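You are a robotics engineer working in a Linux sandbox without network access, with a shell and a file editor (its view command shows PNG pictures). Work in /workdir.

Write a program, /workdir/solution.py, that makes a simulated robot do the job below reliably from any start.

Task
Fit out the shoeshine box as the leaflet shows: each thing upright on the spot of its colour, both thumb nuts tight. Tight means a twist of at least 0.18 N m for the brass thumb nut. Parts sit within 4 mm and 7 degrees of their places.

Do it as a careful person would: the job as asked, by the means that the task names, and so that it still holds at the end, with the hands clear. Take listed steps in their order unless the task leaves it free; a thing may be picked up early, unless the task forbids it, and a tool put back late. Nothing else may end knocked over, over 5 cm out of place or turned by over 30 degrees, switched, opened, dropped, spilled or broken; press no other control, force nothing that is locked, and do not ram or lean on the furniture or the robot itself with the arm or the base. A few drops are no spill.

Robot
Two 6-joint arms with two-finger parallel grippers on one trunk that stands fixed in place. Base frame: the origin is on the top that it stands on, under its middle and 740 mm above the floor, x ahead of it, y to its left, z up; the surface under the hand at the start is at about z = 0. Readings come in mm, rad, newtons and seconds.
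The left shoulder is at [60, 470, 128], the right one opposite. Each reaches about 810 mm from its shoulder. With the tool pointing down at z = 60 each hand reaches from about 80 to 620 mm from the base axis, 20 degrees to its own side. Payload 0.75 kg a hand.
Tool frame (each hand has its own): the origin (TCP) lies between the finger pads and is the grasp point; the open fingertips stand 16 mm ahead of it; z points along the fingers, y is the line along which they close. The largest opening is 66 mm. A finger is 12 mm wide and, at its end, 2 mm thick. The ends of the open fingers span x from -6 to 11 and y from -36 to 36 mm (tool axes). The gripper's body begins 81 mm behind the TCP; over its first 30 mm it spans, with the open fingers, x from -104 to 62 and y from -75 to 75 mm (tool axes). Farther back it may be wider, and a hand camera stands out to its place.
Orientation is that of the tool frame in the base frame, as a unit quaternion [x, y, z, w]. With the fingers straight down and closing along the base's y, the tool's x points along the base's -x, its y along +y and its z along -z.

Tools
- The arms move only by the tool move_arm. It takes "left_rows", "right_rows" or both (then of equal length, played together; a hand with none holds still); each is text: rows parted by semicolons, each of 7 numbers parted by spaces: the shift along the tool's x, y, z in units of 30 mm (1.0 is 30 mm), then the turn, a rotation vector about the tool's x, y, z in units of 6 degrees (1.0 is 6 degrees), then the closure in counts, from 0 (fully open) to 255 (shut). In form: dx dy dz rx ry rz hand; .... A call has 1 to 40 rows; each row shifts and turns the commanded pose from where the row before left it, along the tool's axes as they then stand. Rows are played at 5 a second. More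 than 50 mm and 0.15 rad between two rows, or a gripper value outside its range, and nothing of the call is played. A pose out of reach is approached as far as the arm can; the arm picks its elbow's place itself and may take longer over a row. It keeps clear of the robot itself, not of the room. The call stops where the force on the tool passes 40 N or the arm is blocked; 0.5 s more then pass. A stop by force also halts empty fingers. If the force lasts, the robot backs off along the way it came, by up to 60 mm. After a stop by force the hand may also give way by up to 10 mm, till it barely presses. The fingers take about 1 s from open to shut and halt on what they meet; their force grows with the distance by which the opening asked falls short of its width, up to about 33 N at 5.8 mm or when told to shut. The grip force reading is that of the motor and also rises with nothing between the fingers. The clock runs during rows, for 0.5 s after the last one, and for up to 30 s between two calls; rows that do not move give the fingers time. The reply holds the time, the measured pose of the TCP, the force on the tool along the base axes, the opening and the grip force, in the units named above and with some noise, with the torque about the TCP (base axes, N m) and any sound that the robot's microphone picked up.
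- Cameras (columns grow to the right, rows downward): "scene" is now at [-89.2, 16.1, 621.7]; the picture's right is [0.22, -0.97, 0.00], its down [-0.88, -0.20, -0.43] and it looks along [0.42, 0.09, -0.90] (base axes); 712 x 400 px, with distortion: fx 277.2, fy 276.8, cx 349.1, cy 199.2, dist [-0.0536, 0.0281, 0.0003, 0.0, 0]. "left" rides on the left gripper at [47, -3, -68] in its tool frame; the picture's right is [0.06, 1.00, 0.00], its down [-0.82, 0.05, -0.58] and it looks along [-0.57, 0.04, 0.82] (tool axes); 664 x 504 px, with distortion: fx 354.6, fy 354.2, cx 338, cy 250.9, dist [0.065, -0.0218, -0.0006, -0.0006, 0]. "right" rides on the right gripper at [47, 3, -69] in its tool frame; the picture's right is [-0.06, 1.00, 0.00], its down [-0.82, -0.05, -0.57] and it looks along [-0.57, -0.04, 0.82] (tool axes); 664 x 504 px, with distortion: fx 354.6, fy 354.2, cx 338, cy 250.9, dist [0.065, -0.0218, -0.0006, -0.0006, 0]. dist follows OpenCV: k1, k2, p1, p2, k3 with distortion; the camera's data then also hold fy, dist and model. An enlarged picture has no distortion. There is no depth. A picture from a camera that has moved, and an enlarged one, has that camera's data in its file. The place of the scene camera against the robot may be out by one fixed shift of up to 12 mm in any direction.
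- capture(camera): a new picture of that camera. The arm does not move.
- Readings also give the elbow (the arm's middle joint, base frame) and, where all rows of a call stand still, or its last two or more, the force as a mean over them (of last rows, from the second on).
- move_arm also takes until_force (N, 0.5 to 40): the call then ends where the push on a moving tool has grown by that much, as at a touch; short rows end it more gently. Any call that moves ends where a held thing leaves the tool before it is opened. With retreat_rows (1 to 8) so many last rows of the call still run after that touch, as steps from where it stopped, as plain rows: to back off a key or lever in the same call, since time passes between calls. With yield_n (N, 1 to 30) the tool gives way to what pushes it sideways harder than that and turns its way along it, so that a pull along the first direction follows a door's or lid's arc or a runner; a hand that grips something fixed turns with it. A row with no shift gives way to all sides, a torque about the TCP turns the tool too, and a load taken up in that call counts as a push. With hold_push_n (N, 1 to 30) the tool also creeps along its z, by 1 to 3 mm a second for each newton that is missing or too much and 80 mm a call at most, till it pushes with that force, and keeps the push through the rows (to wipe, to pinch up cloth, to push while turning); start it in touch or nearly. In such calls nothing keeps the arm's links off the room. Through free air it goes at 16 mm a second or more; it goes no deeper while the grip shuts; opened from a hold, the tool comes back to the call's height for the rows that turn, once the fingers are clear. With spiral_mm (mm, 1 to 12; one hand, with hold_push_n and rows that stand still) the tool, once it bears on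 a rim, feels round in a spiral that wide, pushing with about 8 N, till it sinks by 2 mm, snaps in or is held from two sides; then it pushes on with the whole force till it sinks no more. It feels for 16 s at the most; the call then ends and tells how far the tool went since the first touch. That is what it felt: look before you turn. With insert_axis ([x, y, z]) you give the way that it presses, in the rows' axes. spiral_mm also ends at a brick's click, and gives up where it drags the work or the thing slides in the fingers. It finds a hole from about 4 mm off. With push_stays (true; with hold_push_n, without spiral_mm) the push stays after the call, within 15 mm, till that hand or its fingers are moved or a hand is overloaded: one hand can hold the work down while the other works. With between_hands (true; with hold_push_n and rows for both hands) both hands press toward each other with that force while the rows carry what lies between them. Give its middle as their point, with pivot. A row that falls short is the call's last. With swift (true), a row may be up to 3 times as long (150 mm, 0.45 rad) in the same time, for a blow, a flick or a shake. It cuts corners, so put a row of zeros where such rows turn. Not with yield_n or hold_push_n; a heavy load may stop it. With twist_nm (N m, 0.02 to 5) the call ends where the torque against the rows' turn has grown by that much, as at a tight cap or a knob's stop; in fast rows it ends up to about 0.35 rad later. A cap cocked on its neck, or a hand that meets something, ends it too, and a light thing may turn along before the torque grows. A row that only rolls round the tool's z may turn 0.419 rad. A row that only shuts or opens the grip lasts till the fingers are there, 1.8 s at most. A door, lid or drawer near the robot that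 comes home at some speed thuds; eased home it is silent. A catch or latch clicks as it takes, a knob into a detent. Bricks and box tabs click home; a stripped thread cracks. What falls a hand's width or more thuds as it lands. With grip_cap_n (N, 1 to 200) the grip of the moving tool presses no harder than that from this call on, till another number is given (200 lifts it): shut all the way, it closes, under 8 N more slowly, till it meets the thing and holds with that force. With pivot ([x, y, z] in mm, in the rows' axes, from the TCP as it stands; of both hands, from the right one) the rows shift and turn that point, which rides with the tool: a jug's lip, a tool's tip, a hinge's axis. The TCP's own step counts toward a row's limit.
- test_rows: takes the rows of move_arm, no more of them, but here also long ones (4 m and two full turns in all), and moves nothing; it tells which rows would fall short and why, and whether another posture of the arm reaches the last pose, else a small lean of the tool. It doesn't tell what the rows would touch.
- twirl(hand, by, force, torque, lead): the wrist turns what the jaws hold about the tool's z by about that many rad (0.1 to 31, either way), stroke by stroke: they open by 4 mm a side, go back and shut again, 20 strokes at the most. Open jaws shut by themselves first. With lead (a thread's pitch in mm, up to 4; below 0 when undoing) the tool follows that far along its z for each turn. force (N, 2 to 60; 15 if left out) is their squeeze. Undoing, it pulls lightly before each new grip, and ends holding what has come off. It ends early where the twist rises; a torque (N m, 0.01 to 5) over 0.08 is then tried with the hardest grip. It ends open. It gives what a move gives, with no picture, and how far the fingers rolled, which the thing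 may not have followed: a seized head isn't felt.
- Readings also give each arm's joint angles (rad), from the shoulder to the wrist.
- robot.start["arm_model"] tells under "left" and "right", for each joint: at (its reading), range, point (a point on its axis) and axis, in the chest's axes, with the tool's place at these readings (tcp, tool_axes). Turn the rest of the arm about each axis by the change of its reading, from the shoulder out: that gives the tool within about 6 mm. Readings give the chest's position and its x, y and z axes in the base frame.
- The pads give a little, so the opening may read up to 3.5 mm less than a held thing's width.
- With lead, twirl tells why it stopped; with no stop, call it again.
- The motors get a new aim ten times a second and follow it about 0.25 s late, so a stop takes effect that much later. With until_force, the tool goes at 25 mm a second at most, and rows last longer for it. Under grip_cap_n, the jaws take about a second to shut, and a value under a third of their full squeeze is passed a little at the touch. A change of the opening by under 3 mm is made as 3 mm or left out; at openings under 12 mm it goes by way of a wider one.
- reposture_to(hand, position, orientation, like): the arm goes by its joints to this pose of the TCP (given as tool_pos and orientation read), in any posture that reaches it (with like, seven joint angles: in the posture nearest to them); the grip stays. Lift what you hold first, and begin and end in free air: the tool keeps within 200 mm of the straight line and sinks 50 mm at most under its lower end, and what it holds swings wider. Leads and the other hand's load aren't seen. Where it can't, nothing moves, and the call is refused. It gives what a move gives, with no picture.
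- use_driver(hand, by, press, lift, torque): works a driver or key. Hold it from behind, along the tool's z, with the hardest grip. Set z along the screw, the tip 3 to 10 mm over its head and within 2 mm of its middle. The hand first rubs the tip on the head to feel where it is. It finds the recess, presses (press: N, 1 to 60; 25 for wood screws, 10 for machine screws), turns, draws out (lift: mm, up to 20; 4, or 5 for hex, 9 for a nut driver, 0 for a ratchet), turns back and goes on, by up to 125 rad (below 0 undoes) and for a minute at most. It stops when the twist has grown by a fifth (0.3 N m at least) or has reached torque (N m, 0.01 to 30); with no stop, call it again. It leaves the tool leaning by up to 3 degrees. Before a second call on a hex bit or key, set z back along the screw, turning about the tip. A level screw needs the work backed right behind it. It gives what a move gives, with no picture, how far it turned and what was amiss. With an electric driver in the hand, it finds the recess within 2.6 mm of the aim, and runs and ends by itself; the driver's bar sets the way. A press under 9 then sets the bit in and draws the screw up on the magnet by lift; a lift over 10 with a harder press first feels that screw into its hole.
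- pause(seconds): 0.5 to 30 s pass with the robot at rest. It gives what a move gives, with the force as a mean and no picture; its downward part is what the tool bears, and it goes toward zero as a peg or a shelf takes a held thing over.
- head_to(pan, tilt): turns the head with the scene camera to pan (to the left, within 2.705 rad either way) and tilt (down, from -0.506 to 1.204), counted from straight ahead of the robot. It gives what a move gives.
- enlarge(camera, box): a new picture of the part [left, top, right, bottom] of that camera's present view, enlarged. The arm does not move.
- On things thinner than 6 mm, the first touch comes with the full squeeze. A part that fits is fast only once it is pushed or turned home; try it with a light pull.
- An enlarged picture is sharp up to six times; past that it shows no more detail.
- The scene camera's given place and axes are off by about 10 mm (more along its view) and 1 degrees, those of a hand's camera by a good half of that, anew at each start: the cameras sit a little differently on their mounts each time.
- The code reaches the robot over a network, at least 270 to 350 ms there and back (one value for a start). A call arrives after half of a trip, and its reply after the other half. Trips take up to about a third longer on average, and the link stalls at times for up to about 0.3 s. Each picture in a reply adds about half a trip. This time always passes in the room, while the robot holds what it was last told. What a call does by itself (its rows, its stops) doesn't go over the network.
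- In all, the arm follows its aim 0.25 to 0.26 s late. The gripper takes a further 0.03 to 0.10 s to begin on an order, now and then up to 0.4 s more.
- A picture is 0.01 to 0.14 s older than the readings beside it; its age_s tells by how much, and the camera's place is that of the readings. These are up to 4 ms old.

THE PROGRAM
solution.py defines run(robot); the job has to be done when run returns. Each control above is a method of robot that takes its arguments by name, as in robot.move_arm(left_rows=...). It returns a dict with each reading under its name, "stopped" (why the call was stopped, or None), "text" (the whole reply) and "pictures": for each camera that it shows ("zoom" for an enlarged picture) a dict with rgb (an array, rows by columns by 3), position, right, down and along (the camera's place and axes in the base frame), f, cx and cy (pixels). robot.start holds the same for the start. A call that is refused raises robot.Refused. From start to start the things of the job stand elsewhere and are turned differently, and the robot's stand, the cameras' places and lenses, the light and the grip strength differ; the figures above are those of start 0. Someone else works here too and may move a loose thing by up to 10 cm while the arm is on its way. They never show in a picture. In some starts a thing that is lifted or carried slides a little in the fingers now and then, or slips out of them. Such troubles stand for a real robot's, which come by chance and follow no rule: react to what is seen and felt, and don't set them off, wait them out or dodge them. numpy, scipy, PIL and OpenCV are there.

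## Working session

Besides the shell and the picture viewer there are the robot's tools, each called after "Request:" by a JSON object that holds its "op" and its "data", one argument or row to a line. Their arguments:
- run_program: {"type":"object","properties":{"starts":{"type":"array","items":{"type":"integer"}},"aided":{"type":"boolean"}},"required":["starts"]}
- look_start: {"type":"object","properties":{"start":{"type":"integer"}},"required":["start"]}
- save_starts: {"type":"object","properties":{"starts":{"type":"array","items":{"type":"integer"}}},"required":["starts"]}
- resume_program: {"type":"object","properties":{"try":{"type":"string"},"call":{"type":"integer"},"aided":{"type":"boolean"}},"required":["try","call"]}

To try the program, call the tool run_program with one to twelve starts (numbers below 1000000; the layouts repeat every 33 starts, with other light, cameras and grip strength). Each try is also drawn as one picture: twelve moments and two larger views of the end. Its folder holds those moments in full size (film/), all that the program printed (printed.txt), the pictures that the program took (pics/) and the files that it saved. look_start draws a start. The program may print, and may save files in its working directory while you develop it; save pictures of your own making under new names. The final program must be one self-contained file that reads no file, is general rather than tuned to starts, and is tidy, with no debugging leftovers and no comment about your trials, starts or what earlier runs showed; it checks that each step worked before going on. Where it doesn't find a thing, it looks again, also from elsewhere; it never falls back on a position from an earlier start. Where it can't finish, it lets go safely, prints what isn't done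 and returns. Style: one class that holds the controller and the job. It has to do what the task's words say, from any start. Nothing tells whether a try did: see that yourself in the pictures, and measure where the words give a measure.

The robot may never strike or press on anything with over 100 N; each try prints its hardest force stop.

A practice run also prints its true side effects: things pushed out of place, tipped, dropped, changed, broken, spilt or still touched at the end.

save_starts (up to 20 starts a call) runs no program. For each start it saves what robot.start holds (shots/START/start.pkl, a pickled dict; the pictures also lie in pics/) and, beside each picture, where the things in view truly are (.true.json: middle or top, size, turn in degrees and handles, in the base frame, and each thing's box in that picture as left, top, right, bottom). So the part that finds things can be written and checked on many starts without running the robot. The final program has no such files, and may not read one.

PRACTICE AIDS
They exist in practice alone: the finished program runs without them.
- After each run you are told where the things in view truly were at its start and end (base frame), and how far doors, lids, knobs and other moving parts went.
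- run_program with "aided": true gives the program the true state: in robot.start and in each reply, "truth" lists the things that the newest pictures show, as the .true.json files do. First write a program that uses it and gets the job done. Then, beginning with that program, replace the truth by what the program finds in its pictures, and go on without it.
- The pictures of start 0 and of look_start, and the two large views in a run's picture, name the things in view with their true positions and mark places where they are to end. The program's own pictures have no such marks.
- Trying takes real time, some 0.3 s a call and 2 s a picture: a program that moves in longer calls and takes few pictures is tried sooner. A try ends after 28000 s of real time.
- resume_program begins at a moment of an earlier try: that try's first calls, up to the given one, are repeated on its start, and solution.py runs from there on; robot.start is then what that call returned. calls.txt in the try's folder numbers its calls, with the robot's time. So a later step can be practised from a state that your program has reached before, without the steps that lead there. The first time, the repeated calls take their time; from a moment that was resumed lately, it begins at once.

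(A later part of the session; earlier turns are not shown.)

```bash
cd /workdir; ls; ls src runs | head -100; wc -l src/*.py; cat src/build.sh
```

```text
__pycache__
dev
pics
runs
shots
solution.py
src
start0
tmp
runs:
002_start1
004_start10
005_start0
006_start21
007_start21
008_start21
008_start5
009_start21
009_start5
010_start21
011_start0
011_start21
012_start0
013_start0
014_start0
014_start21
015_start0
015_start21
016_start0
016_start21
017_start0
017_start21
018_start0
019_start0
019_start21
020_start0
020_start2
020_start21
020_start3
021_start3
022_start3
023_start2
024_start2
025_start2
026_start2
027_start0
027_start11
027_start13
027_start15
027_start3
027_start4
027_start7
027_start8
028_start0
030_start14
030_start6
031_start30
032_start1
032_start12
032_start14
032_start17
032_start25
032_start30
032_start31
032_start9
033_start0
034_start31

src:
build.sh
dbg.py
p1_geometry.py
p2_vision.py
p4_control.py
p5_plan.py
p6_job.py
p9_run.py
t1.py
t2.py
t3.py
t4.py
t5.py
t6.py
t7.py
t8.py
t9.py
   125 src/dbg.py
   455 src/p1_geometry.py
   276 src/p2_vision.py
   490 src/p4_control.py
   199 src/p5_plan.py
   392 src/p6_job.py
     4 src/p9_run.py
    25 src/t1.py
    28 src/t2.py
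     2 src/t3.py
    39 src/t4.py
    38 src/t5.py
    23 src/t6.py
     5 src/t7.py
     6 src/t8.py
    15 src/t9.py
  2122 total
#!/bin/bash
# build.sh [test.py]: with a test file, a debug build; without, the final program
cd /workdir/src
if [ -n "$1" ]; then cat p[1-8]*.py dbg.py "$@" > ../solution.py; else cat p[1-9]*.py > ../solution.py; fi
python -m pyflakes ../solution.py 2>/dev/null | head; python -m py_compile ../solution.py
```

```bash
cd /workdir; cat src/p1_geometry.py
```

```text
"""Fits out the shoeshine box as its leaflet shows.

Every thing has a small solid model whose edges are fitted to the pictures. One Kalman filter
joins these fits into the places of the things and the errors of the arms and cameras. Grasps
and paths are planned over a height map of the table. Lengths are in mm, angles in rad, and a
pose is a 4 x 4 matrix.
"""
import math
from collections import Counter
from contextlib import suppress
from functools import lru_cache
from itertools import product
from types import SimpleNamespace

import cv2
import numpy as np
from scipy.spatial import ConvexHull
from scipy.spatial.transform import Rotation


# ---------------------------------------------------------------------------- poses

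def shift(x=0.0, y=0.0, z=0.0):
    pose = np.eye(4)
    pose[:3, 3] = x, y, z
    return pose


def turn(x=0.0, y=0.0, z=0.0):
    pose = np.eye(4)
    pose[:3, :3] = cv2.Rodrigues(np.array([x, y, z], float))[0]
    return pose


def twist(six):
    """The pose with this shift and rotation vector."""
    pose = turn(*six[3:])
    pose[:3, 3] = six[:3]
    return pose


def untwist(pose):
    return np.r_[pose[:3, 3], Rotation.from_matrix(pose[:3, :3]).as_rotvec()]


def inverse(pose):
    back = np.eye(4)
    back[:3, :3] = pose[:3, :3].T
    back[:3, 3] = -pose[:3, :3].T @ pose[:3, 3]
    return back


def apply(pose, points):
    return np.asarray(points) @ pose[:3, :3].T + pose[:3, 3]


def slerp(start, end, share):
    return start @ twist(share * untwist(inverse(start) @ end))


def yaw_of(pose):
    return math.atan2(pose[1, 0], pose[0, 0])


def tilt_of(pose):
    return math.acos(np.clip(pose[2, 2], -1, 1))


def level(pose, z):
    """The upright pose at the same place and heading, at height z."""
    return shift(pose[0, 3], pose[1, 3], z) @ turn(z=yaw_of(pose))


# ---------------------------------------------------------------------------- solids

COLOURS = dict(
    table=(150, 147, 137), dark=(95, 58, 40), floor=(150, 118, 80), light=(150, 112, 65),
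    brass=(160, 120, 25), blue=(35, 80, 170), white=(195, 197, 210), yellow=(180, 145, 25),
    black=(70, 70, 77), red=(165, 40, 40), green=(45, 115, 55), sole=(38, 68, 62),
    shade=(75, 56, 32), hole=(25, 18, 14), bore=(150, 112, 25), robot=(54, 54, 58),
    rib=(40, 40, 42), paper=(190, 190, 195))
# Against the table, as logarithms: red less green, blue less green, least and most lightness.
TINTS = dict(
    red=(0.95, 0.08, -1.0, -0.3), green=(-0.6, -0.38, -1.0, -0.35), blue=(-0.55, 0.6, -1.0, -0.2),
    yellow=(0.16, -0.85, -0.9, 0.25), black=(-0.04, 0.12, -1.5, -0.6), white=(-0.03, 0.09, -0.1, 0.4),
    dark=(0.27, -0.12, -1.3, -0.45), light=(0.19, -0.27, -1.0, -0.1), sole=(-0.36, 0.02, -1.3, -0.7),
    paper=(-0.025, 0.075, 0.1, 0.4))


def solid(corners, colour, lines=(), rings=(), cone=None):
    """A convex body, with the lines, rings and round side that a camera may see as edges."""
    corners = np.array(corners, float)
    planes = np.unique(ConvexHull(corners).equations.round(6), axis=0)
    faces = planes[:, :3].copy()
    if cone:
        faces[:, 0], faces[:, 1] = np.hypot(faces[:, 0], faces[:, 1]), 0
    middle = (corners.min(0) + corners.max(0)) / 2
    return SimpleNamespace(
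        corners=corners, planes=planes, faces=faces, colour=COLOURS[colour], middle=middle,
        radius=np.linalg.norm(corners - middle, axis=1).max(),
        lines=[(corners[i], corners[j]) for i, j in lines], rings=rings, cone=cone)


def block(xs, ys, zs, colour):
    lines = [(i, i | bit) for i in range(8) for bit in (1, 2, 4) if not i & bit]
    return solid(list(product(xs, ys, zs)), colour, lines)


def cone(low, high, colour, x=0.0, y=0.0, rings=(0, 1), side=True):
    """An upright cone between two circles, each given as (radius, height)."""
    around = np.arange(32) * np.pi / 16
    circles = [(x, y, *low), (x, y, *high)]
    corners = [(x + 1.002 * r * np.cos(a), y + 1.002 * r * np.sin(a), z)
               for r, z in (low, high) for a in around]
    body = solid(corners, colour, rings=[circles[i] for i in rings], cone=circles)
    body.cone = circles if side else None
    return body


def disc(radius, z, colour, x=0.0, y=0.0):
    return cone((radius, z), (radius, z + 0.05), colour, x, y, rings=(1,), side=False)


def wedge(corners, colour, lines=()):
    """A wedge that rises from its first corner to its third, cut into steps for the height map."""
    body = solid(corners, colour, lines)
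    (low, y, foot), (high, _, top) = corners[0], corners[2]
    back = body.corners[:, 0].min()
    body.steps = [np.array(list(product((low + (high - low) * k / 20, back), (-y, y),
                                        [foot + (top - foot) * (k + 1) / 20]))) for k in range(20)]
    return body


def moved(body, pose):
    """A body with straight edges, at another pose."""
    return SimpleNamespace(**dict(
        vars(body), corners=apply(pose, body.corners), planes=body.planes @ inverse(pose),
        faces=body.faces @ pose[:3, :3].T, middle=apply(pose, body.middle),
        lines=[apply(pose, line) for line in body.lines]))


def skin(solids, spacing, facing):
    """Points over those faces of the solids that do not look away from a direction."""
    points = []
    for body in solids:
        hull = ConvexHull(body.corners)
        for a, b, c in body.corners[hull.simplices[hull.equations[:, :3] @ facing > -0.3]]:
            n = int(max(np.linalg.norm([b - a, c - a, c - b], axis=1)) / spacing * 1.5) + 1
            i, j = np.nonzero(np.add.outer(np.arange(n + 1), np.arange(n + 1)) <= n)
            points.append(a + np.outer(i / n, b - a) + np.outer(j / n, c - a))
    points = np.vstack(points)
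    thinned = points[np.unique(np.round(points / spacing), axis=0, return_index=True)[1]]
    return np.vstack([thinned] + [body.corners for body in solids if len(body.corners) < 20])


# ---------------------------------------------------------------------------- the things

FLOOR, RIM, POST_TOP, STUD_TOP, STUD_X, SLOT_X = 12.0, 46.0, 122.0, 147.0, 126.0, 39.0
BAR_TOP = POST_TOP + 12
FINGERTIP, PADS = shift(3.6, 0, 15.8), shift(3.6, 0, 8)
LEANS = (-0.45, -0.22, 0, 0.17, 0.34, 0.51, 0.68)
SPOTS = dict(blue=(-79, 35), white=(0, 35), yellow=(79, 35),
             black=(-79, -35), red=(0, -35), green=(79, -35))
SOLE = [(-84, 0), (-80.2, 11.3), (-67.4, 19.3), (-51.7, 21), (-26.3, 18.4), (0, 18.3),
        (25.7, 27.6), (43.9, 30.3), (61.3, 30.2), (74.8, 25.6), (82.5, 17), (84.8, 8.5),
        (74.4, -8.6), (62.3, -19.4), (42.9, -29.2), (26.2, -30.3), (-24.5, -23.1), (-66, -19.7),
        (-79.8, -12.1)]


def box_solids():
    solids = [block((-116, 116), (-68, 68), (4, FLOOR), "floor")]
    for s in (-1, 1):
        solids += [block((-124, 124), (68 * s, 76 * s), (4, RIM), "dark"),
                   block((116 * s, 124 * s), (-68, 68), (4, RIM), "dark"),
                   block((116 * s, 135.8 * s), (-19.8, 19.8), (FLOOR, POST_TOP), "dark"),
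                   cone((4, POST_TOP), (4, STUD_TOP), "brass", STUD_X * s, rings=(), side=False)]
        for t in (-1, 1):
            solids.append(block((110 * s, 116 * s), (2.9 * t, 6.9 * t), (FLOOR, 42), "dark"))
            solids += [block((x + 2.9 * t, x + 6.9 * t), (62 * s, 68 * s), (FLOOR, 42), "dark")
                       for x in (-SLOT_X, SLOT_X)]
    return solids + [disc(22, FLOOR, colour, *spot) for colour, spot in SPOTS.items()]


def holder_solids():
    return [block((-50, 50), (-45, 45), (0, 12), "dark")] + [
        block((-45, 45), (y + 4.2 * s, y + 8.2 * s), (12, 26), "dark")
        for y in (-35, 0, 35) for s in (-1, 1)]


def divider_solids(upper, lower):
    """A divider from its upper and lower stretches; the walls of an upper notch lie in shade."""
    walls = [x for xs in upper for x in xs][1:-1]
    return ([block(xs, (-2.5, 2.5), (22, 44), "light") for xs in upper]
            + [block(xs, (-2.5, 2.5), (0, 22), "light") for xs in lower]
            + [solid(block((x - 0.02, x + 0.02), (-2.48, 2.48), (22, 43.98), "shade").corners,
                     "shade") for x in walls])


def bottle_solids(colour):
    return [cone((20, 0), (20, 69.5), colour), cone((20, 69.5), (10, 79), colour, rings=()),
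            cone((12.7, 80), (12.7, 94.8), colour)]


def jar_solids(colour):
    """The side of the lowest part is left out, as its pale label hardly shows against the table."""
    return [cone((23, 0), (23, 23), colour, rings=(0,), side=False),
            cone((23, 23), (23, 32), colour, rings=()),
            cone((23, 32), (20.5, 40), colour, rings=(), side=False),
            cone((22.3, 40), (22.3, 55.6), colour)]


def brush_solids():
    return [cone((16, 0), (15, 17), "black", rings=(), side=False),
            cone((17, 17), (17, 27.3), "yellow"),
            cone((17, 27.3), (8, 33), "yellow", rings=(), side=False),
            cone((8, 33), (8, 60), "yellow", rings=()),
            cone((8, 60), (10.2, 75), "yellow", rings=(1,))]


def nut_solids():
    return [cone((9, 0), (9, 5.4), "brass", rings=(), side=False),
            cone((15.15, 5.4), (15, 16), "brass"), disc(4.2, 16, "bore")]


def bar_solids():
    solids = [block((-140, 140), (-15.9, 15.9), (0, 12), "dark")]
    for s in (-1, 1):
        solids += [disc(4.65, 12, "hole", STUD_X * s),
                   cone((4, 12), (3.4, 23), "light", 35 * s, rings=(), side=False)]
    return solids


def footrest_solids():
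    solids = []
    for part in ([16, 17, 18, 0, 1, 2, 3, 4], [4, 5, 15, 16], list(range(5, 16))):
        n = len(part)
        lines = [(i + k, (i + 1) % n + k) for i in range(n) for k in (0, n)
                 if (part[(i + 1) % n] - part[i]) % len(SOLE) == 1]
        solids.append(solid([(*SOLE[i], z) for z in (0, 12) for i in part], "sole", lines))
    return (solids + [disc(4.3, 12, "hole", x) for x in (-35, 35)]
            + [block((-49.9, -43.1), (-17.8, 17.8), (12, 21.6), "rib")]
            + [block((x - 2, x + 2), (-12.1, 20), (12, 13), "rib") for x in (8, 18, 48, 58)])


def leaflet_solids():
    corners = [(x, y, z) for y in (-210, 210) for x, z in ((0, 0), (-193, 0), (-153, 265))]
    return [wedge(corners, "paper", [(0, 3), (2, 5), (0, 2), (3, 5)])]


def rings(*circles, x=0.0, y=0.0):
    """Eight points on each level circle, given as (radius, height)."""
    return [(x + radius * math.cos(a), y + radius * math.sin(a), z)
            for radius, z in circles for a in np.arange(8) * np.pi / 4]


def on_sheet(*rows):
    """Points on the leaflet, from rows of (height along the sheet, places across it)."""
    return [(-up / 2, y, 0.866 * up) for up, ys in rows for y in ys]


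def kind(solids, marks, symmetry=1, width=0.0, tip=0.0, offsets=(0,), seats=(), gates=()):
    """What is known of a sort of thing.

    marks: colours, each with points that show it and points that do not;
    symmetry: how many turns about its upright leave it the same (24 stands for round);
    width, tip, offsets: its width in the grip, the fingertips' height and their places along it;
    seats: its places in the box; gates: heights over the seat where it may catch on the way in.
    """
    return SimpleNamespace(
        solids=solids, width=width, tip=tip, offsets=offsets, seats=seats, gates=gates,
        marks=[(colour, list(inside), list(outside)) for colour, inside, outside in marks],
        grasps=[shift(offset, 0, tip + 5 * abs(math.sin(lean))) @ turn(z=flip) @ turn(y=np.pi - lean)
                @ inverse(FINGERTIP) for offset, lean, flip
                in product(offsets, LEANS, (0,) if symmetry > 1 else (0, np.pi))],
        turns=[turn(z=2 * np.pi * k / symmetry) for k in range(symmetry)], round=symmetry > 2,
        top=max(body.corners[:, 2].max() for body in solids),
        skin=skin(solids, 5, (0, 0, -1)) if seats else None)


def cell_kind(solids, colour, inside, outside, width, tip):
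    return kind(solids, [(colour, rings(*inside), rings(*outside))], 24, width, tip,
                seats=[shift(*SPOTS[colour], FLOOR)], gates=(44,))


def bottle_kind(colour):
    return cell_kind(bottle_solids(colour), colour, [(6, 95), (15, 74)], [(21, 95), (28, 74)], 40, 54)


def jar_kind(colour):
    return cell_kind(jar_solids(colour), colour, [(6, 56), (16, 56)], [(30, 56)], 44.6, 41)


def divider_kind(upper, lower, offsets, seats, gates):
    end = upper[-1][1]
    marks = [("light", product(np.linspace(8 - end, end - 8, 8), [0], (30, 40)),
              product((-end - 10, end + 10), [0], (30, 40)))]
    return kind(divider_solids(upper, lower), marks, 2, 5, 23, offsets, seats, gates)


SHORT_DIVIDER = divider_kind(
    [(-67, 67)], [(-67, -3), (3, 67)], (-42, -33, -24),
    [shift(x, 0, FLOOR) @ turn(z=np.pi / 2) for x in (-SLOT_X, SLOT_X)], (44, 31, 22))
NUT = kind(nut_solids(), [("yellow", rings((10, 16)), rings((22, 16)))], 24, 29.5, 4, (-3.3, 2),
           [shift(x, 0, BAR_TOP) for x in (-STUD_X, STUD_X)], (13,))
KINDS = {
    "box": kind(box_solids(), [(colour, rings((10, FLOOR), x=x, y=y), ())
                               for colour, (x, y) in SPOTS.items()]
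                + [("dark", product(range(-100, 101, 40), (-72, 72), [RIM]), ())]),
    "leaflet": kind(leaflet_solids(), [(
        "paper", on_sheet((292, (60, 120, 200)), (245, (-135, -35, 80)), (150, (-125, 55)),
                          *[(up, (-201, -25, 15, 201)) for up in (14, 45, 75)]),
        on_sheet((45, (-220, -130, -70, 60, 140, 220)), (210, (-220, -150, -50, 50, 150, 220)),
                 (-10, (-190, 0, 190)), (314, (-190, 0, 190))))]),
    "holder": kind(holder_solids(), [("dark", product((-40, 0, 40), (-42, -18, 18, 42), [16]),
                                      rings((80, 16)))], 2),
    "long divider": divider_kind([(-115, -42.2), (-35.8, 35.8), (42.2, 115)], [(-115, 115)],
                                 (-60, -15, 0, 15, 60), [shift(z=FLOOR)], (30,)),
    "short divider 1": SHORT_DIVIDER,
    "short divider 2": SHORT_DIVIDER,
    "brush": cell_kind(brush_solids(), "yellow", [(4, 75), (3, 52), (12, 30)], [(18, 75), (25, 30)],
                       18, 52),
    "white bottle": bottle_kind("white"),
    "blue bottle": bottle_kind("blue"),
    "green jar": jar_kind("green"),
    "red jar": jar_kind("red"),
    "black jar": jar_kind("black"),
    "bar": kind(bar_solids(), [("dark", product(range(-132, 133, 24), (-9, 9), [12]),
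                                [*product((-150, 150), (-9, 0, 9), [12]),
                                 *product((-120, -40, 40, 120), (-26, 26), [12])])],
                2, 32, 3, (-122, -60, -15, 0, 15, 60, 122), [shift(z=POST_TOP)], (25,)),
    "nut 1": NUT,
    "nut 2": NUT,
    "footrest": kind(footrest_solids(), [("sole", [(0.92 * x, 0.7 * y, 12) for x, y in SOLE],
                                          [(1.1 * x, 1.4 * y, 12) for x, y in SOLE])],
                     1, 43, 4, (-14,), [shift(z=BAR_TOP)], (11,)),
}
IN_HOLDER = {"long divider": shift(0, 35, 12), "short divider 1": shift(0, 0, 12),
             "short divider 2": shift(0, -35, 12)}
STEPS = [name for name in KINDS if KINDS[name].seats]
PLAINEST_FIRST = ("box", "leaflet", "holder", "bar", "footrest", "blue bottle", "green jar",
                  "red jar", "black jar", "brush", "white bottle", "nut 1", "nut 2")


# ---------------------------------------------------------------------------- the robot

HANDS = ("left", "right")
UPPER_ARM, FOREARM, WRIST = 305.9, 300.0, 199.7
LOWEST = np.array([-2.9, -1.5, 0.28, -1.6, 0.2, -2.95])
HIGHEST = np.array([2.9, 1.38, 2.8, 1.6, 2.14, 2.95])
LEVERS = np.array([600, 600, 450, 250, 250, 250])
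CLOSURES = ((0, 5.6, 9.9, 22.1, 34.9, 49.9, 66), (255, 235, 215, 170, 120, 60, 0))
HAND_BODY = [block((-38, 30), (-76, 76), (-110, -81), "robot"),
             block((38, 62), (-14, 14), (-100, -71), "robot"),
             block((-114, -38), (-24, 24), (-140, -92), "robot"),
             block((-40, 32), (-32, 32), (-225, -110), "robot")]
LINK = [block((-33, 33), (-33, 33), (-20, 310), "robot")]
UPPER_ARM_BACK = [(-85, y, 300) for y in (-25, 25)]
FOREARM_UNDERSIDE = [(35, y, z) for y in (-30, 0, 30) for z in range(150, 320, 15)]
ARM_BASE = [solid(apply(turn(z=np.pi / 8), rings((108, 0), (108, 11))), "robot"),
            cone((74, 11), (74, 78), "robot"), cone((52, 78), (52, 165), "robot"),
            block((-210, -60), (-55, 55), (0, 70), "robot")]
# By height, how near to the axis of its base the robot lets a hand come.
KEEP_OUT = ((15, 30, 98, 102), (107, 115, 115, 0))
POLE = [cone((56, 0), (56, 20), "robot"), cone((40, 20), (40, 130), "robot"),
        wedge([(x, y, z) for y in (-32, 32) for x, z in ((25, 130), (-40, 130), (-210, 560))],
              "robot")]


def links(shoulder, joints):
    """The frames of upper arm, forearm and tool; the z of each runs along its link."""
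    waist, lift, elbow, roll, pitch, spin = joints
    upper = shift(*shoulder) @ turn(z=waist) @ turn(y=lift)
    fore = upper @ shift(z=UPPER_ARM) @ turn(y=elbow)
    tool = fore @ shift(z=FOREARM) @ turn(z=roll) @ turn(y=pitch) @ turn(z=spin) @ shift(z=WRIST)
    return upper, fore, tool


def joints_for(shoulder, tool):
    """The joints, elbow up, that give this pose; beyond reach, those of the stretched arm."""
    x, y, z = tool[:3, 3] - WRIST * tool[:3, 2] - shoulder
    out = math.hypot(x, y)
    bend = (out * out + z * z - UPPER_ARM ** 2 - FOREARM ** 2) / (2 * UPPER_ARM * FOREARM)
    elbow = math.acos(max(-1.0, min(1.0, bend)))
    waist = math.atan2(y, x)
    lift = math.atan2(out, z) - math.atan2(FOREARM * math.sin(elbow),
                                           UPPER_ARM + FOREARM * math.cos(elbow))
    rest = (turn(z=waist) @ turn(y=lift + elbow)).T @ tool
    return np.array([waist, lift, elbow, math.atan2(rest[1, 2], rest[0, 2]),
                     math.acos(max(-1.0, min(1.0, rest[2, 2]))),
                     math.atan2(rest[2, 1], -rest[2, 0])])


def joint_errors(errors, joints):
    """How far the joints stand from their readings: offsets, and give under the arm's weight."""
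    upper, fore = math.sin(joints[1]), math.sin(joints[1] + joints[2])
    hand = math.sin(joints[1] + joints[2] + joints[4])
    return errors[:6] + (0, errors[6] * upper + errors[7] * fore, errors[8] * fore, 0,
                         errors[9] * hand, 0)


@lru_cache(maxsize=64)
def finger_solids(opening):
    sections = [((-1.35, 8.6), (-0.1, 1.5), 15.8), ((-19, 18.3), (4.9, 23.5), -33),
                ((-27, 26), (7.2, 27), -55), ((-27, 28), (9.7, 27), -81)]
    return [solid([(x, s * (opening / 2 + y), z) for xs, ys, z in sections
                   for x, y in product(xs, ys)], "robot", [(0, 2), (2, 3), (0, 4), (3, 7)])
            for s in (-1, 1)]


@lru_cache(maxsize=64)
def hand_skin(opening):
    return np.vstack([skin(finger_solids(opening), 3.5, (0, 0, 1)), skin(HAND_BODY, 7, (0, 0, 1))])


# ---------------------------------------------------------------------------- height map

MAP_CORNER, MAP_CELL, MAP_SHAPE = np.array([-260, -860]), 2.0, (860, 540)
MARGINS = (2, 4, 8, 14, 26, 40)
TABLE_NEAR, TABLE_WIDTH, RACK_CORNER = -80, 1260, (-765, 35)


def height_maps(bodies, edges):
    """How high things stand over each cell of the table, grown by each of the margins.

    A wall rises at the table's far edge, and a rack stands off the near end of its left edge;
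    edges tells where these two are.
    """
    heights = np.full(MAP_SHAPE, -50, np.float32)
    parts = [apply(pose, corners) for pose, solids in bodies for body in solids
             for corners in getattr(body, "steps", [body.corners])]
    for corners in sorted(parts, key=lambda corners: corners[:, 2].max()):
        cells = np.round((corners[:, :2] - MAP_CORNER) / MAP_CELL).astype(np.int32)
        cv2.fillConvexPoly(heights, cv2.convexHull(cells), float(corners[:, 2].max()))
    wall, rack = (edges + [(0, 0), RACK_CORNER] - MAP_CORNER) // int(MAP_CELL)
    heights[:, wall[0]:] = heights[rack[1]:, :rack[0]] = 1000
    sizes = [2 * int(margin / MAP_CELL) + 1 for margin in MARGINS]
    return [cv2.dilate(heights, cv2.getStructuringElement(cv2.MORPH_ELLIPSE, (size, size)))
            + margin * (0.7 + margin / 100) for size, margin in zip(sizes, MARGINS)]


def clearance(maps, points, floor):
    """The widest margin that all points keep; 0 if they touch a thing or are under floor."""
    if points[:, 2].min() < floor:
        return 0
    cells = ((points[:, :2] - MAP_CORNER) / MAP_CELL + 0.5).astype(int)
    index = np.ravel_multi_index((cells[:, 1], cells[:, 0]), MAP_SHAPE, mode="clip")
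    heights = points[:, 2]
    for margin, grown in zip(MARGINS[::-1], maps[::-1]):
        near = heights < grown.take(index)
        if not near.any():
            return margin
        index, heights = index[near], heights[near]
    return 0
```

```bash
cd /workdir; cat src/p2_vision.py
```

```text
# ---------------------------------------------------------------------------- fitting edges

def camera_pose(picture):
    pose = shift(*picture["position"])
    left, _, right = np.linalg.svd(np.c_[picture["right"], picture["down"], picture["along"]])
    pose[:3, :3] = left @ right
    return pose


def make_view(camera, picture):
    """A picture without distortion, with its camera's data."""
    rgb = np.asarray(picture["rgb"])
    focal = np.array([picture["f"], picture.get("fy", picture["f"])])
    centre = np.array([picture["cx"], picture["cy"]])
    valid = np.ones(rgb.shape[:2], np.uint8)
    if "dist" in picture:
        lens = np.array([[focal[0], 0, centre[0]], [0, focal[1], centre[1]], [0, 0, 1]])
        grid = cv2.initUndistortRectifyMap(lens, np.asarray(picture["dist"], float), None, lens,
                                           rgb.shape[1::-1], cv2.CV_32FC1)
        rgb = cv2.remap(rgb, *grid, cv2.INTER_CUBIC, borderMode=cv2.BORDER_REPLICATE)
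        valid = cv2.remap(valid, *grid, cv2.INTER_NEAREST)
    return SimpleNamespace(
        camera=camera, pose=camera_pose(picture), focal=focal, centre=centre, rgb=rgb, slopes={},
        image=cv2.GaussianBlur(rgb.astype(np.float32) / 20, (0, 0), 0.7),
        valid=cv2.erode(valid, np.ones((9, 9)), borderValue=0))


def project(view, points):
    return points[..., :2] / np.maximum(points[..., 2:], 1.0) * view.focal + view.centre


def sample(image, pixels):
    """The image at a two-dimensional array of pixel places; 0 outside."""
    return cv2.remap(image, np.clip(pixels, -9, 9999).astype(np.float32), None, cv2.INTER_LINEAR)


def cast(view, bodies, pixels):
    """Depth, colour, slant and plane of the nearest solid's face behind each pixel."""
    rays = np.c_[(pixels - view.centre) / view.focal, np.ones(len(pixels))]
    units = rays / np.linalg.norm(rays, axis=1, keepdims=True)
    depth, face, plane = np.full(len(rays), 1e6), np.zeros((len(rays), 3)), np.ones((len(rays), 4))
    colour = np.tile(np.array(COLOURS["table"], float), (len(rays), 1))
    for pose, solids in bodies:
        eye = inverse(pose)[:3, 3]
        for body in solids:
            middle = apply(pose, body.middle)
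            index = np.nonzero(middle @ middle - (units @ middle) ** 2 < body.radius ** 2 + 0.1)[0]
            if not len(index):
                continue
            slope = rays[index] @ (pose[:3, :3] @ body.planes[:, :3].T) + 1e-12
            meet = -(body.planes[:, :3] @ eye + body.planes[:, 3]) / slope
            entry = np.where(slope < 0, meet, -1e9)
            near = entry.max(1)
            hit = (near < np.where(slope > 0, meet, 1e9).min(1)) & (near > 1) & (near < depth[index])
            index, met = index[hit], entry[hit].argmax(1)
            depth[index], colour[index] = near[hit], body.colour
            face[index] = body.faces[met] @ pose[:3, :3].T
            plane[index] = body.planes[met] @ inverse(pose)
    return depth, colour, face, plane


def edge_points(solids, eye, spacing):
    """Points along the solids' edges as seen from eye, and the edges' directions there."""
    points, tangents = [], []
    for body in solids:
        lines = list(body.lines)
        if body.cone:
            (x, y, r0, z0), (_, _, r1, z1) = body.cone
            radius = r0 + (r1 - r0) * (eye[2] - z0) / (z1 - z0)
            spread = math.acos(np.clip(radius / (math.hypot(eye[0] - x, eye[1] - y) + 1e-6), -1, 1))
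            for a in math.atan2(eye[1] - y, eye[0] - x) + np.array([-spread, spread]):
                out = np.array([math.cos(a), math.sin(a), 0])
                lines.append(((x, y, z0) + r0 * out, (x, y, z1) + r1 * out))
        for start, end in lines:
            length = np.linalg.norm(end - start)
            n = max(2, int(length / spacing))
            points.append(start + np.outer((np.arange(n) + 0.5) / n, end - start))
            tangents.append(np.tile((end - start) / length, (n, 1)))
        for x, y, radius, z in body.rings:
            a = np.linspace(0, 2 * np.pi, max(16, int(2 * np.pi * radius / spacing)), False)
            points.append(np.c_[x + radius * np.cos(a), y + radius * np.sin(a), 0 * a + z])
            tangents.append(np.c_[-np.sin(a), np.cos(a), 0 * a])
    return np.vstack(points), np.vstack(tangents)


def visible_edges(view, pose, solids, others):
    """The edge points that the camera should see, with their normals and changes of colour."""
    eye = inverse(pose)[:3, 3]
    points, tangents = edge_points(solids, eye, min(6 * np.linalg.norm(eye) / view.focal[0], 6))
    seen = apply(pose, points)
    pixels = project(view, seen)
    along = project(view, seen + 0.1 * tangents @ pose[:3, :3].T) - pixels
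    length = np.linalg.norm(along, axis=1)
    size = np.maximum(seen[:, 2], 1) / view.focal[0]
    keep = (seen[:, 2] > 15) & (length * size > 0.025) & (sample(view.valid, pixels[None])[0] > 0)
    points, pixels, size, seen = points[keep], pixels[keep], size[keep], seen[keep]
    normals = along[keep, ::-1] * (-1, 1) / length[keep, None]
    close = np.maximum(0.45, 0.12 / size)
    across = np.array([-close - 1.4, -close, close, close + 1.4])[..., None] * normals
    depth, colour, face, plane = [part.reshape(4, len(points), *part.shape[1:]) for part in cast(
        view, [(pose, solids)] + others, (pixels + across).reshape(-1, 2))]
    flush = np.abs((plane[..., :3] * seen).sum(2) + plane[..., 3]) < 0.05
    depth = np.where(flush, 0, depth - seen[:, 2])

    def same(i, j):
        return ((np.abs(colour[i] - colour[j]).sum(1) < 1)
                & (np.linalg.norm(face[i] - face[j], axis=1) < 0.5)
                & (np.abs(depth[i] - depth[j]) < 3 + 15 * size))

    keep = ((np.minimum(depth[1], depth[2]) > -5 - 3 * size)
            & (np.maximum(depth[1], depth[2]) > -1 - 2 * size)
            & ~same(1, 2) & same(0, 1) & same(2, 3))
    before, after = colour[0, keep], colour[3, keep]
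    changes = np.array([1.25 * after + 20 - 0.8 * before, 0.8 * after - 1.25 * before - 20])
    return SimpleNamespace(points=points[keep], normals=normals[keep], size=size[keep],
                           changes=changes / np.linalg.norm(changes, axis=2, keepdims=True),
                           weight=np.where(np.linalg.norm(after - before, axis=1) > 30, 1, 0.35))


def edge_strength(slope, changes):
    """0 to 1: how well a colour slope across an edge agrees with it, whichever side is lit."""
    steep = np.linalg.norm(slope, axis=-1) + 1e-6
    agree = np.maximum((slope * changes[0]).sum(-1), (slope * changes[1]).sum(-1)) / steep
    return np.clip(0.1 + agree, 0, 1) * steep ** 2 / (steep ** 2 + 0.05)


def match_edges(view, pixels, edges, spread):
    """For each edge point, how far along its normal the picture has an edge, and how good."""
    reach = int(2 * spread + 1)
    line = pixels[:, None] + np.arange(-reach - 2, reach + 3)[:, None] * edges.normals[:, None]
    along = edges.normals[:, None, ::-1] * (-1, 1)
    profile = sum(sample(view.image, line + step * along) for step in (-1.5, 0, 1.5)) / 3
    slope = (profile[:, 2:] - profile[:, :-2]) / 2
    steep = np.linalg.norm(slope, axis=2)
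    before, here, after = steep[:, :-2], steep[:, 1:-1], steep[:, 2:]
    bend = np.minimum(before - 2 * here + after, -1e-6)
    offset = np.arange(-reach, reach + 1) + np.clip((before - after) / (2 * bend), -0.5, 0.5)
    good = edge_strength(slope[:, 1:-1], edges.changes[:, :, None]) * (here >= before) * (here > after)
    best = (good * np.exp(-0.5 * (offset / spread) ** 2)).argmax(1)
    rows = np.arange(len(best))
    return offset[rows, best], good[rows, best]


def edge_jacobian(view, pose, edges):
    """How each edge point moves along its normal, in pixels, when the thing shifts and turns."""
    seen = apply(pose, edges.points)
    flat = edges.normals * view.focal / seen[:, 2:]
    push = np.c_[flat, -(flat * seen[:, :2]).sum(1) / seen[:, 2]] @ pose[:3, :3]
    return np.c_[push, np.cross(edges.points, push)]


def blurred_slopes(view, blur):
    if blur not in view.slopes:
        soft = cv2.GaussianBlur(view.image, (0, 0), blur) * (blur / 2)
        view.slopes[blur] = [cv2.Sobel(soft, cv2.CV_32F, *axis, ksize=1) / 2
                             for axis in ((1, 0), (0, 1))]
    return view.slopes[blur]


def importance(jacobian, edges, known):
    """Each edge point's part in a score: more for the few that alone tell of some motion."""
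    spread = np.linalg.inv((jacobian.T * edges.weight) @ jacobian + 4 * known)
    leverage = edges.weight * ((jacobian @ spread) * jacobian).sum(1)
    return (leverage / leverage.sum() + edges.weight / edges.weight.sum()) / 2


def search(view, pose, edges, prior):
    """The move within the prior that best lays the edges on the picture, from coarse to fine."""
    jacobian = edge_jacobian(view, pose, edges)
    spread = math.sqrt(((jacobian @ prior) * jacobian).sum(1).mean())
    if spread < 1.5:
        return np.zeros(6)
    random = np.random.default_rng(0)
    known, stiff = np.linalg.inv(prior), jacobian.T @ jacobian / len(jacobian)
    some = np.searchsorted(importance(jacobian, edges, known).cumsum(), (np.arange(150) + 0.5) / 150)
    some, weight = np.unique(some, return_counts=True)
    normals, weight = edges.normals[some], weight / 150
    moves = random.multivariate_normal(np.zeros(6), 2 * prior, 1500)
    for blur in [b for b in (12, 8, 5, 3.5, 2.5) if b < 0.6 * spread] + [2, 1.5]:
        turned = edges.points[some] @ Rotation.from_rotvec(moves[:, 3:]).as_matrix().swapaxes(1, 2)
        pixels = project(view, apply(pose, turned + moves[:, None, :3]))
        slope = sum(sample(image, pixels) * normals[:, [axis]]
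                    for axis, image in enumerate(blurred_slopes(view, blur)))
        score = (edge_strength(slope / 2, edges.changes[:, some]) @ weight
                 - 0.003 * ((moves @ known) * moves).sum(1))
        best = moves[np.argsort(-score)[:30]]
        jitter = np.linalg.inv(known + 3 * stiff / blur ** 2)
        moves = np.vstack([best, best.repeat(20, 0)
                           + random.multivariate_normal(np.zeros(6), jitter, 600, "ignore")])
    return moves[0]


def track(view, pose, solids, prior, others):
    """Fits a thing near pose. others(move) gives the bodies around it, in the camera's frame.

    Gives its move, the covariance of that and the share of its edges that were found;
    or None if too little of it is in view.
    """
    move, known = np.zeros(6), np.linalg.inv(prior)
    for stage, spread in enumerate((0, 2.5, 2, 1.5, 1.2, 1)):
        if stage in (0, 1, 4):
            edges = visible_edges(view, pose @ twist(move), solids, others(move))
            if edges.weight.sum() < 10:
                return None
        if not spread:
            move = search(view, pose, edges, prior)
            continue
        now = pose @ twist(move)
        miss, good = match_edges(view, project(view, apply(now, edges.points)), edges, spread)
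        jacobian, step = edge_jacobian(view, now, edges), np.zeros(6)
        noise = np.hypot(0.4, 0.12 / edges.size)
        trust = np.clip(1.5 * good - 0.25, 0, 1) * edges.weight / noise ** 2 / max(1, len(good) / 60)
        for _ in range(4):
            weight = trust / (1 + ((miss - jacobian @ step) / (1.4 * spread * noise)) ** 2)
            information = (jacobian.T * weight) @ jacobian + known
            step = np.linalg.solve(information, (jacobian.T * weight) @ miss - known @ move)
        move = move + step
    edges.found = (good > 0.2) & (np.abs(miss - jacobian @ step) < 2.5 * noise)
    return SimpleNamespace(move=move, covariance=np.linalg.inv(information), edges=edges,
                           share=edges.found @ importance(jacobian, edges, known),
                           surprise=math.sqrt(move @ known @ move))


# ---------------------------------------------------------------------------- finding colours

def tints(view, table):
    """Each pixel's tint against that of the table, which most of these pixels show."""
    logs, size = np.log(view.image * 20 + 6), np.array(view.rgb.shape[1::-1])

    def terms(pixels):
        u, v = np.moveaxis(pixels / size - 0.5, -1, 0)
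        return np.stack([u ** 0, u, v, u * u, u * v, v * v], -1)

    values, basis = sample(logs, table[None])[0], terms(table)
    light = np.outer(np.eye(6)[0], np.median(values, 0))
    for _ in range(6):
        weighted = basis.T / (1 + (np.linalg.norm(values - basis @ light, axis=1) / 0.12) ** 4)
        light = np.linalg.solve(weighted @ basis + np.diag([0] + [0.3] * 5), weighted @ values)
    red, green, blue = np.moveaxis(logs - terms(np.indices(size).T) @ light, -1, 0)
    return np.dstack([red - green, blue - green, (red + green + blue) / 3]).astype(np.float32)


def likeness(tint, colour):
    """0 to 1: how well tints agree with a colour, which gloss may have made paler."""
    hue, lightness = np.array(TINTS[colour][:2]), TINTS[colour][2:]
    fullness = np.clip(tint[..., :2] @ hue / (hue @ hue), 0.65, 1.25)
    miss = np.linalg.norm(tint[..., :2] - fullness[..., None] * hue, axis=-1)
    beyond = tint[..., 2] - np.clip(tint[..., 2], *lightness)
    return np.exp(-0.5 * ((miss / (0.03 + 0.1 * np.linalg.norm(hue))) ** 2 + (beyond / 0.1) ** 2))


def best_places(marks, symmetry, shows, taken):
    """The poses, best first and with their scores, at which marks fall on their colours.

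    shows(colour, z) and taken are maps of the table, as fine as every second cell of a height map.
    """
    cell = 2 * MAP_CELL
    yaws = np.arange(1 if symmetry > 2 else 120 // symmetry) * np.pi / 60
    scores = np.zeros((len(yaws), *taken.shape), np.float32)
    for colour, inside, outside in marks:
        for points, weight in ((inside, 1.0), (outside, -0.6)):
            for x, y, z in points:
                layer = (shows(colour, round(z)) - 2 * taken * (weight > 0)) * weight
                layer = (layer / len(points) / len(marks)).astype(np.float32)
                for score, place in zip(scores, complex(x, y) * np.exp(1j * yaws) / cell):
                    score += np.roll(layer, (-round(place.imag), -round(place.real)), (0, 1))
    places = []
    while len(places) < 5 and scores.max() > 0.3:
        k, row, column = np.unravel_index(scores.argmax(), scores.shape)
        places.append((scores.max(), shift(*MAP_CORNER + cell * np.array([column, row]))
                       @ turn(z=yaws[k])))
        alike = np.cos((yaws - yaws[k]) * symmetry) > 0.5
        scores[alike, max(0, row - 7):row + 8, max(0, column - 7):column + 8] = 0
    return places
```

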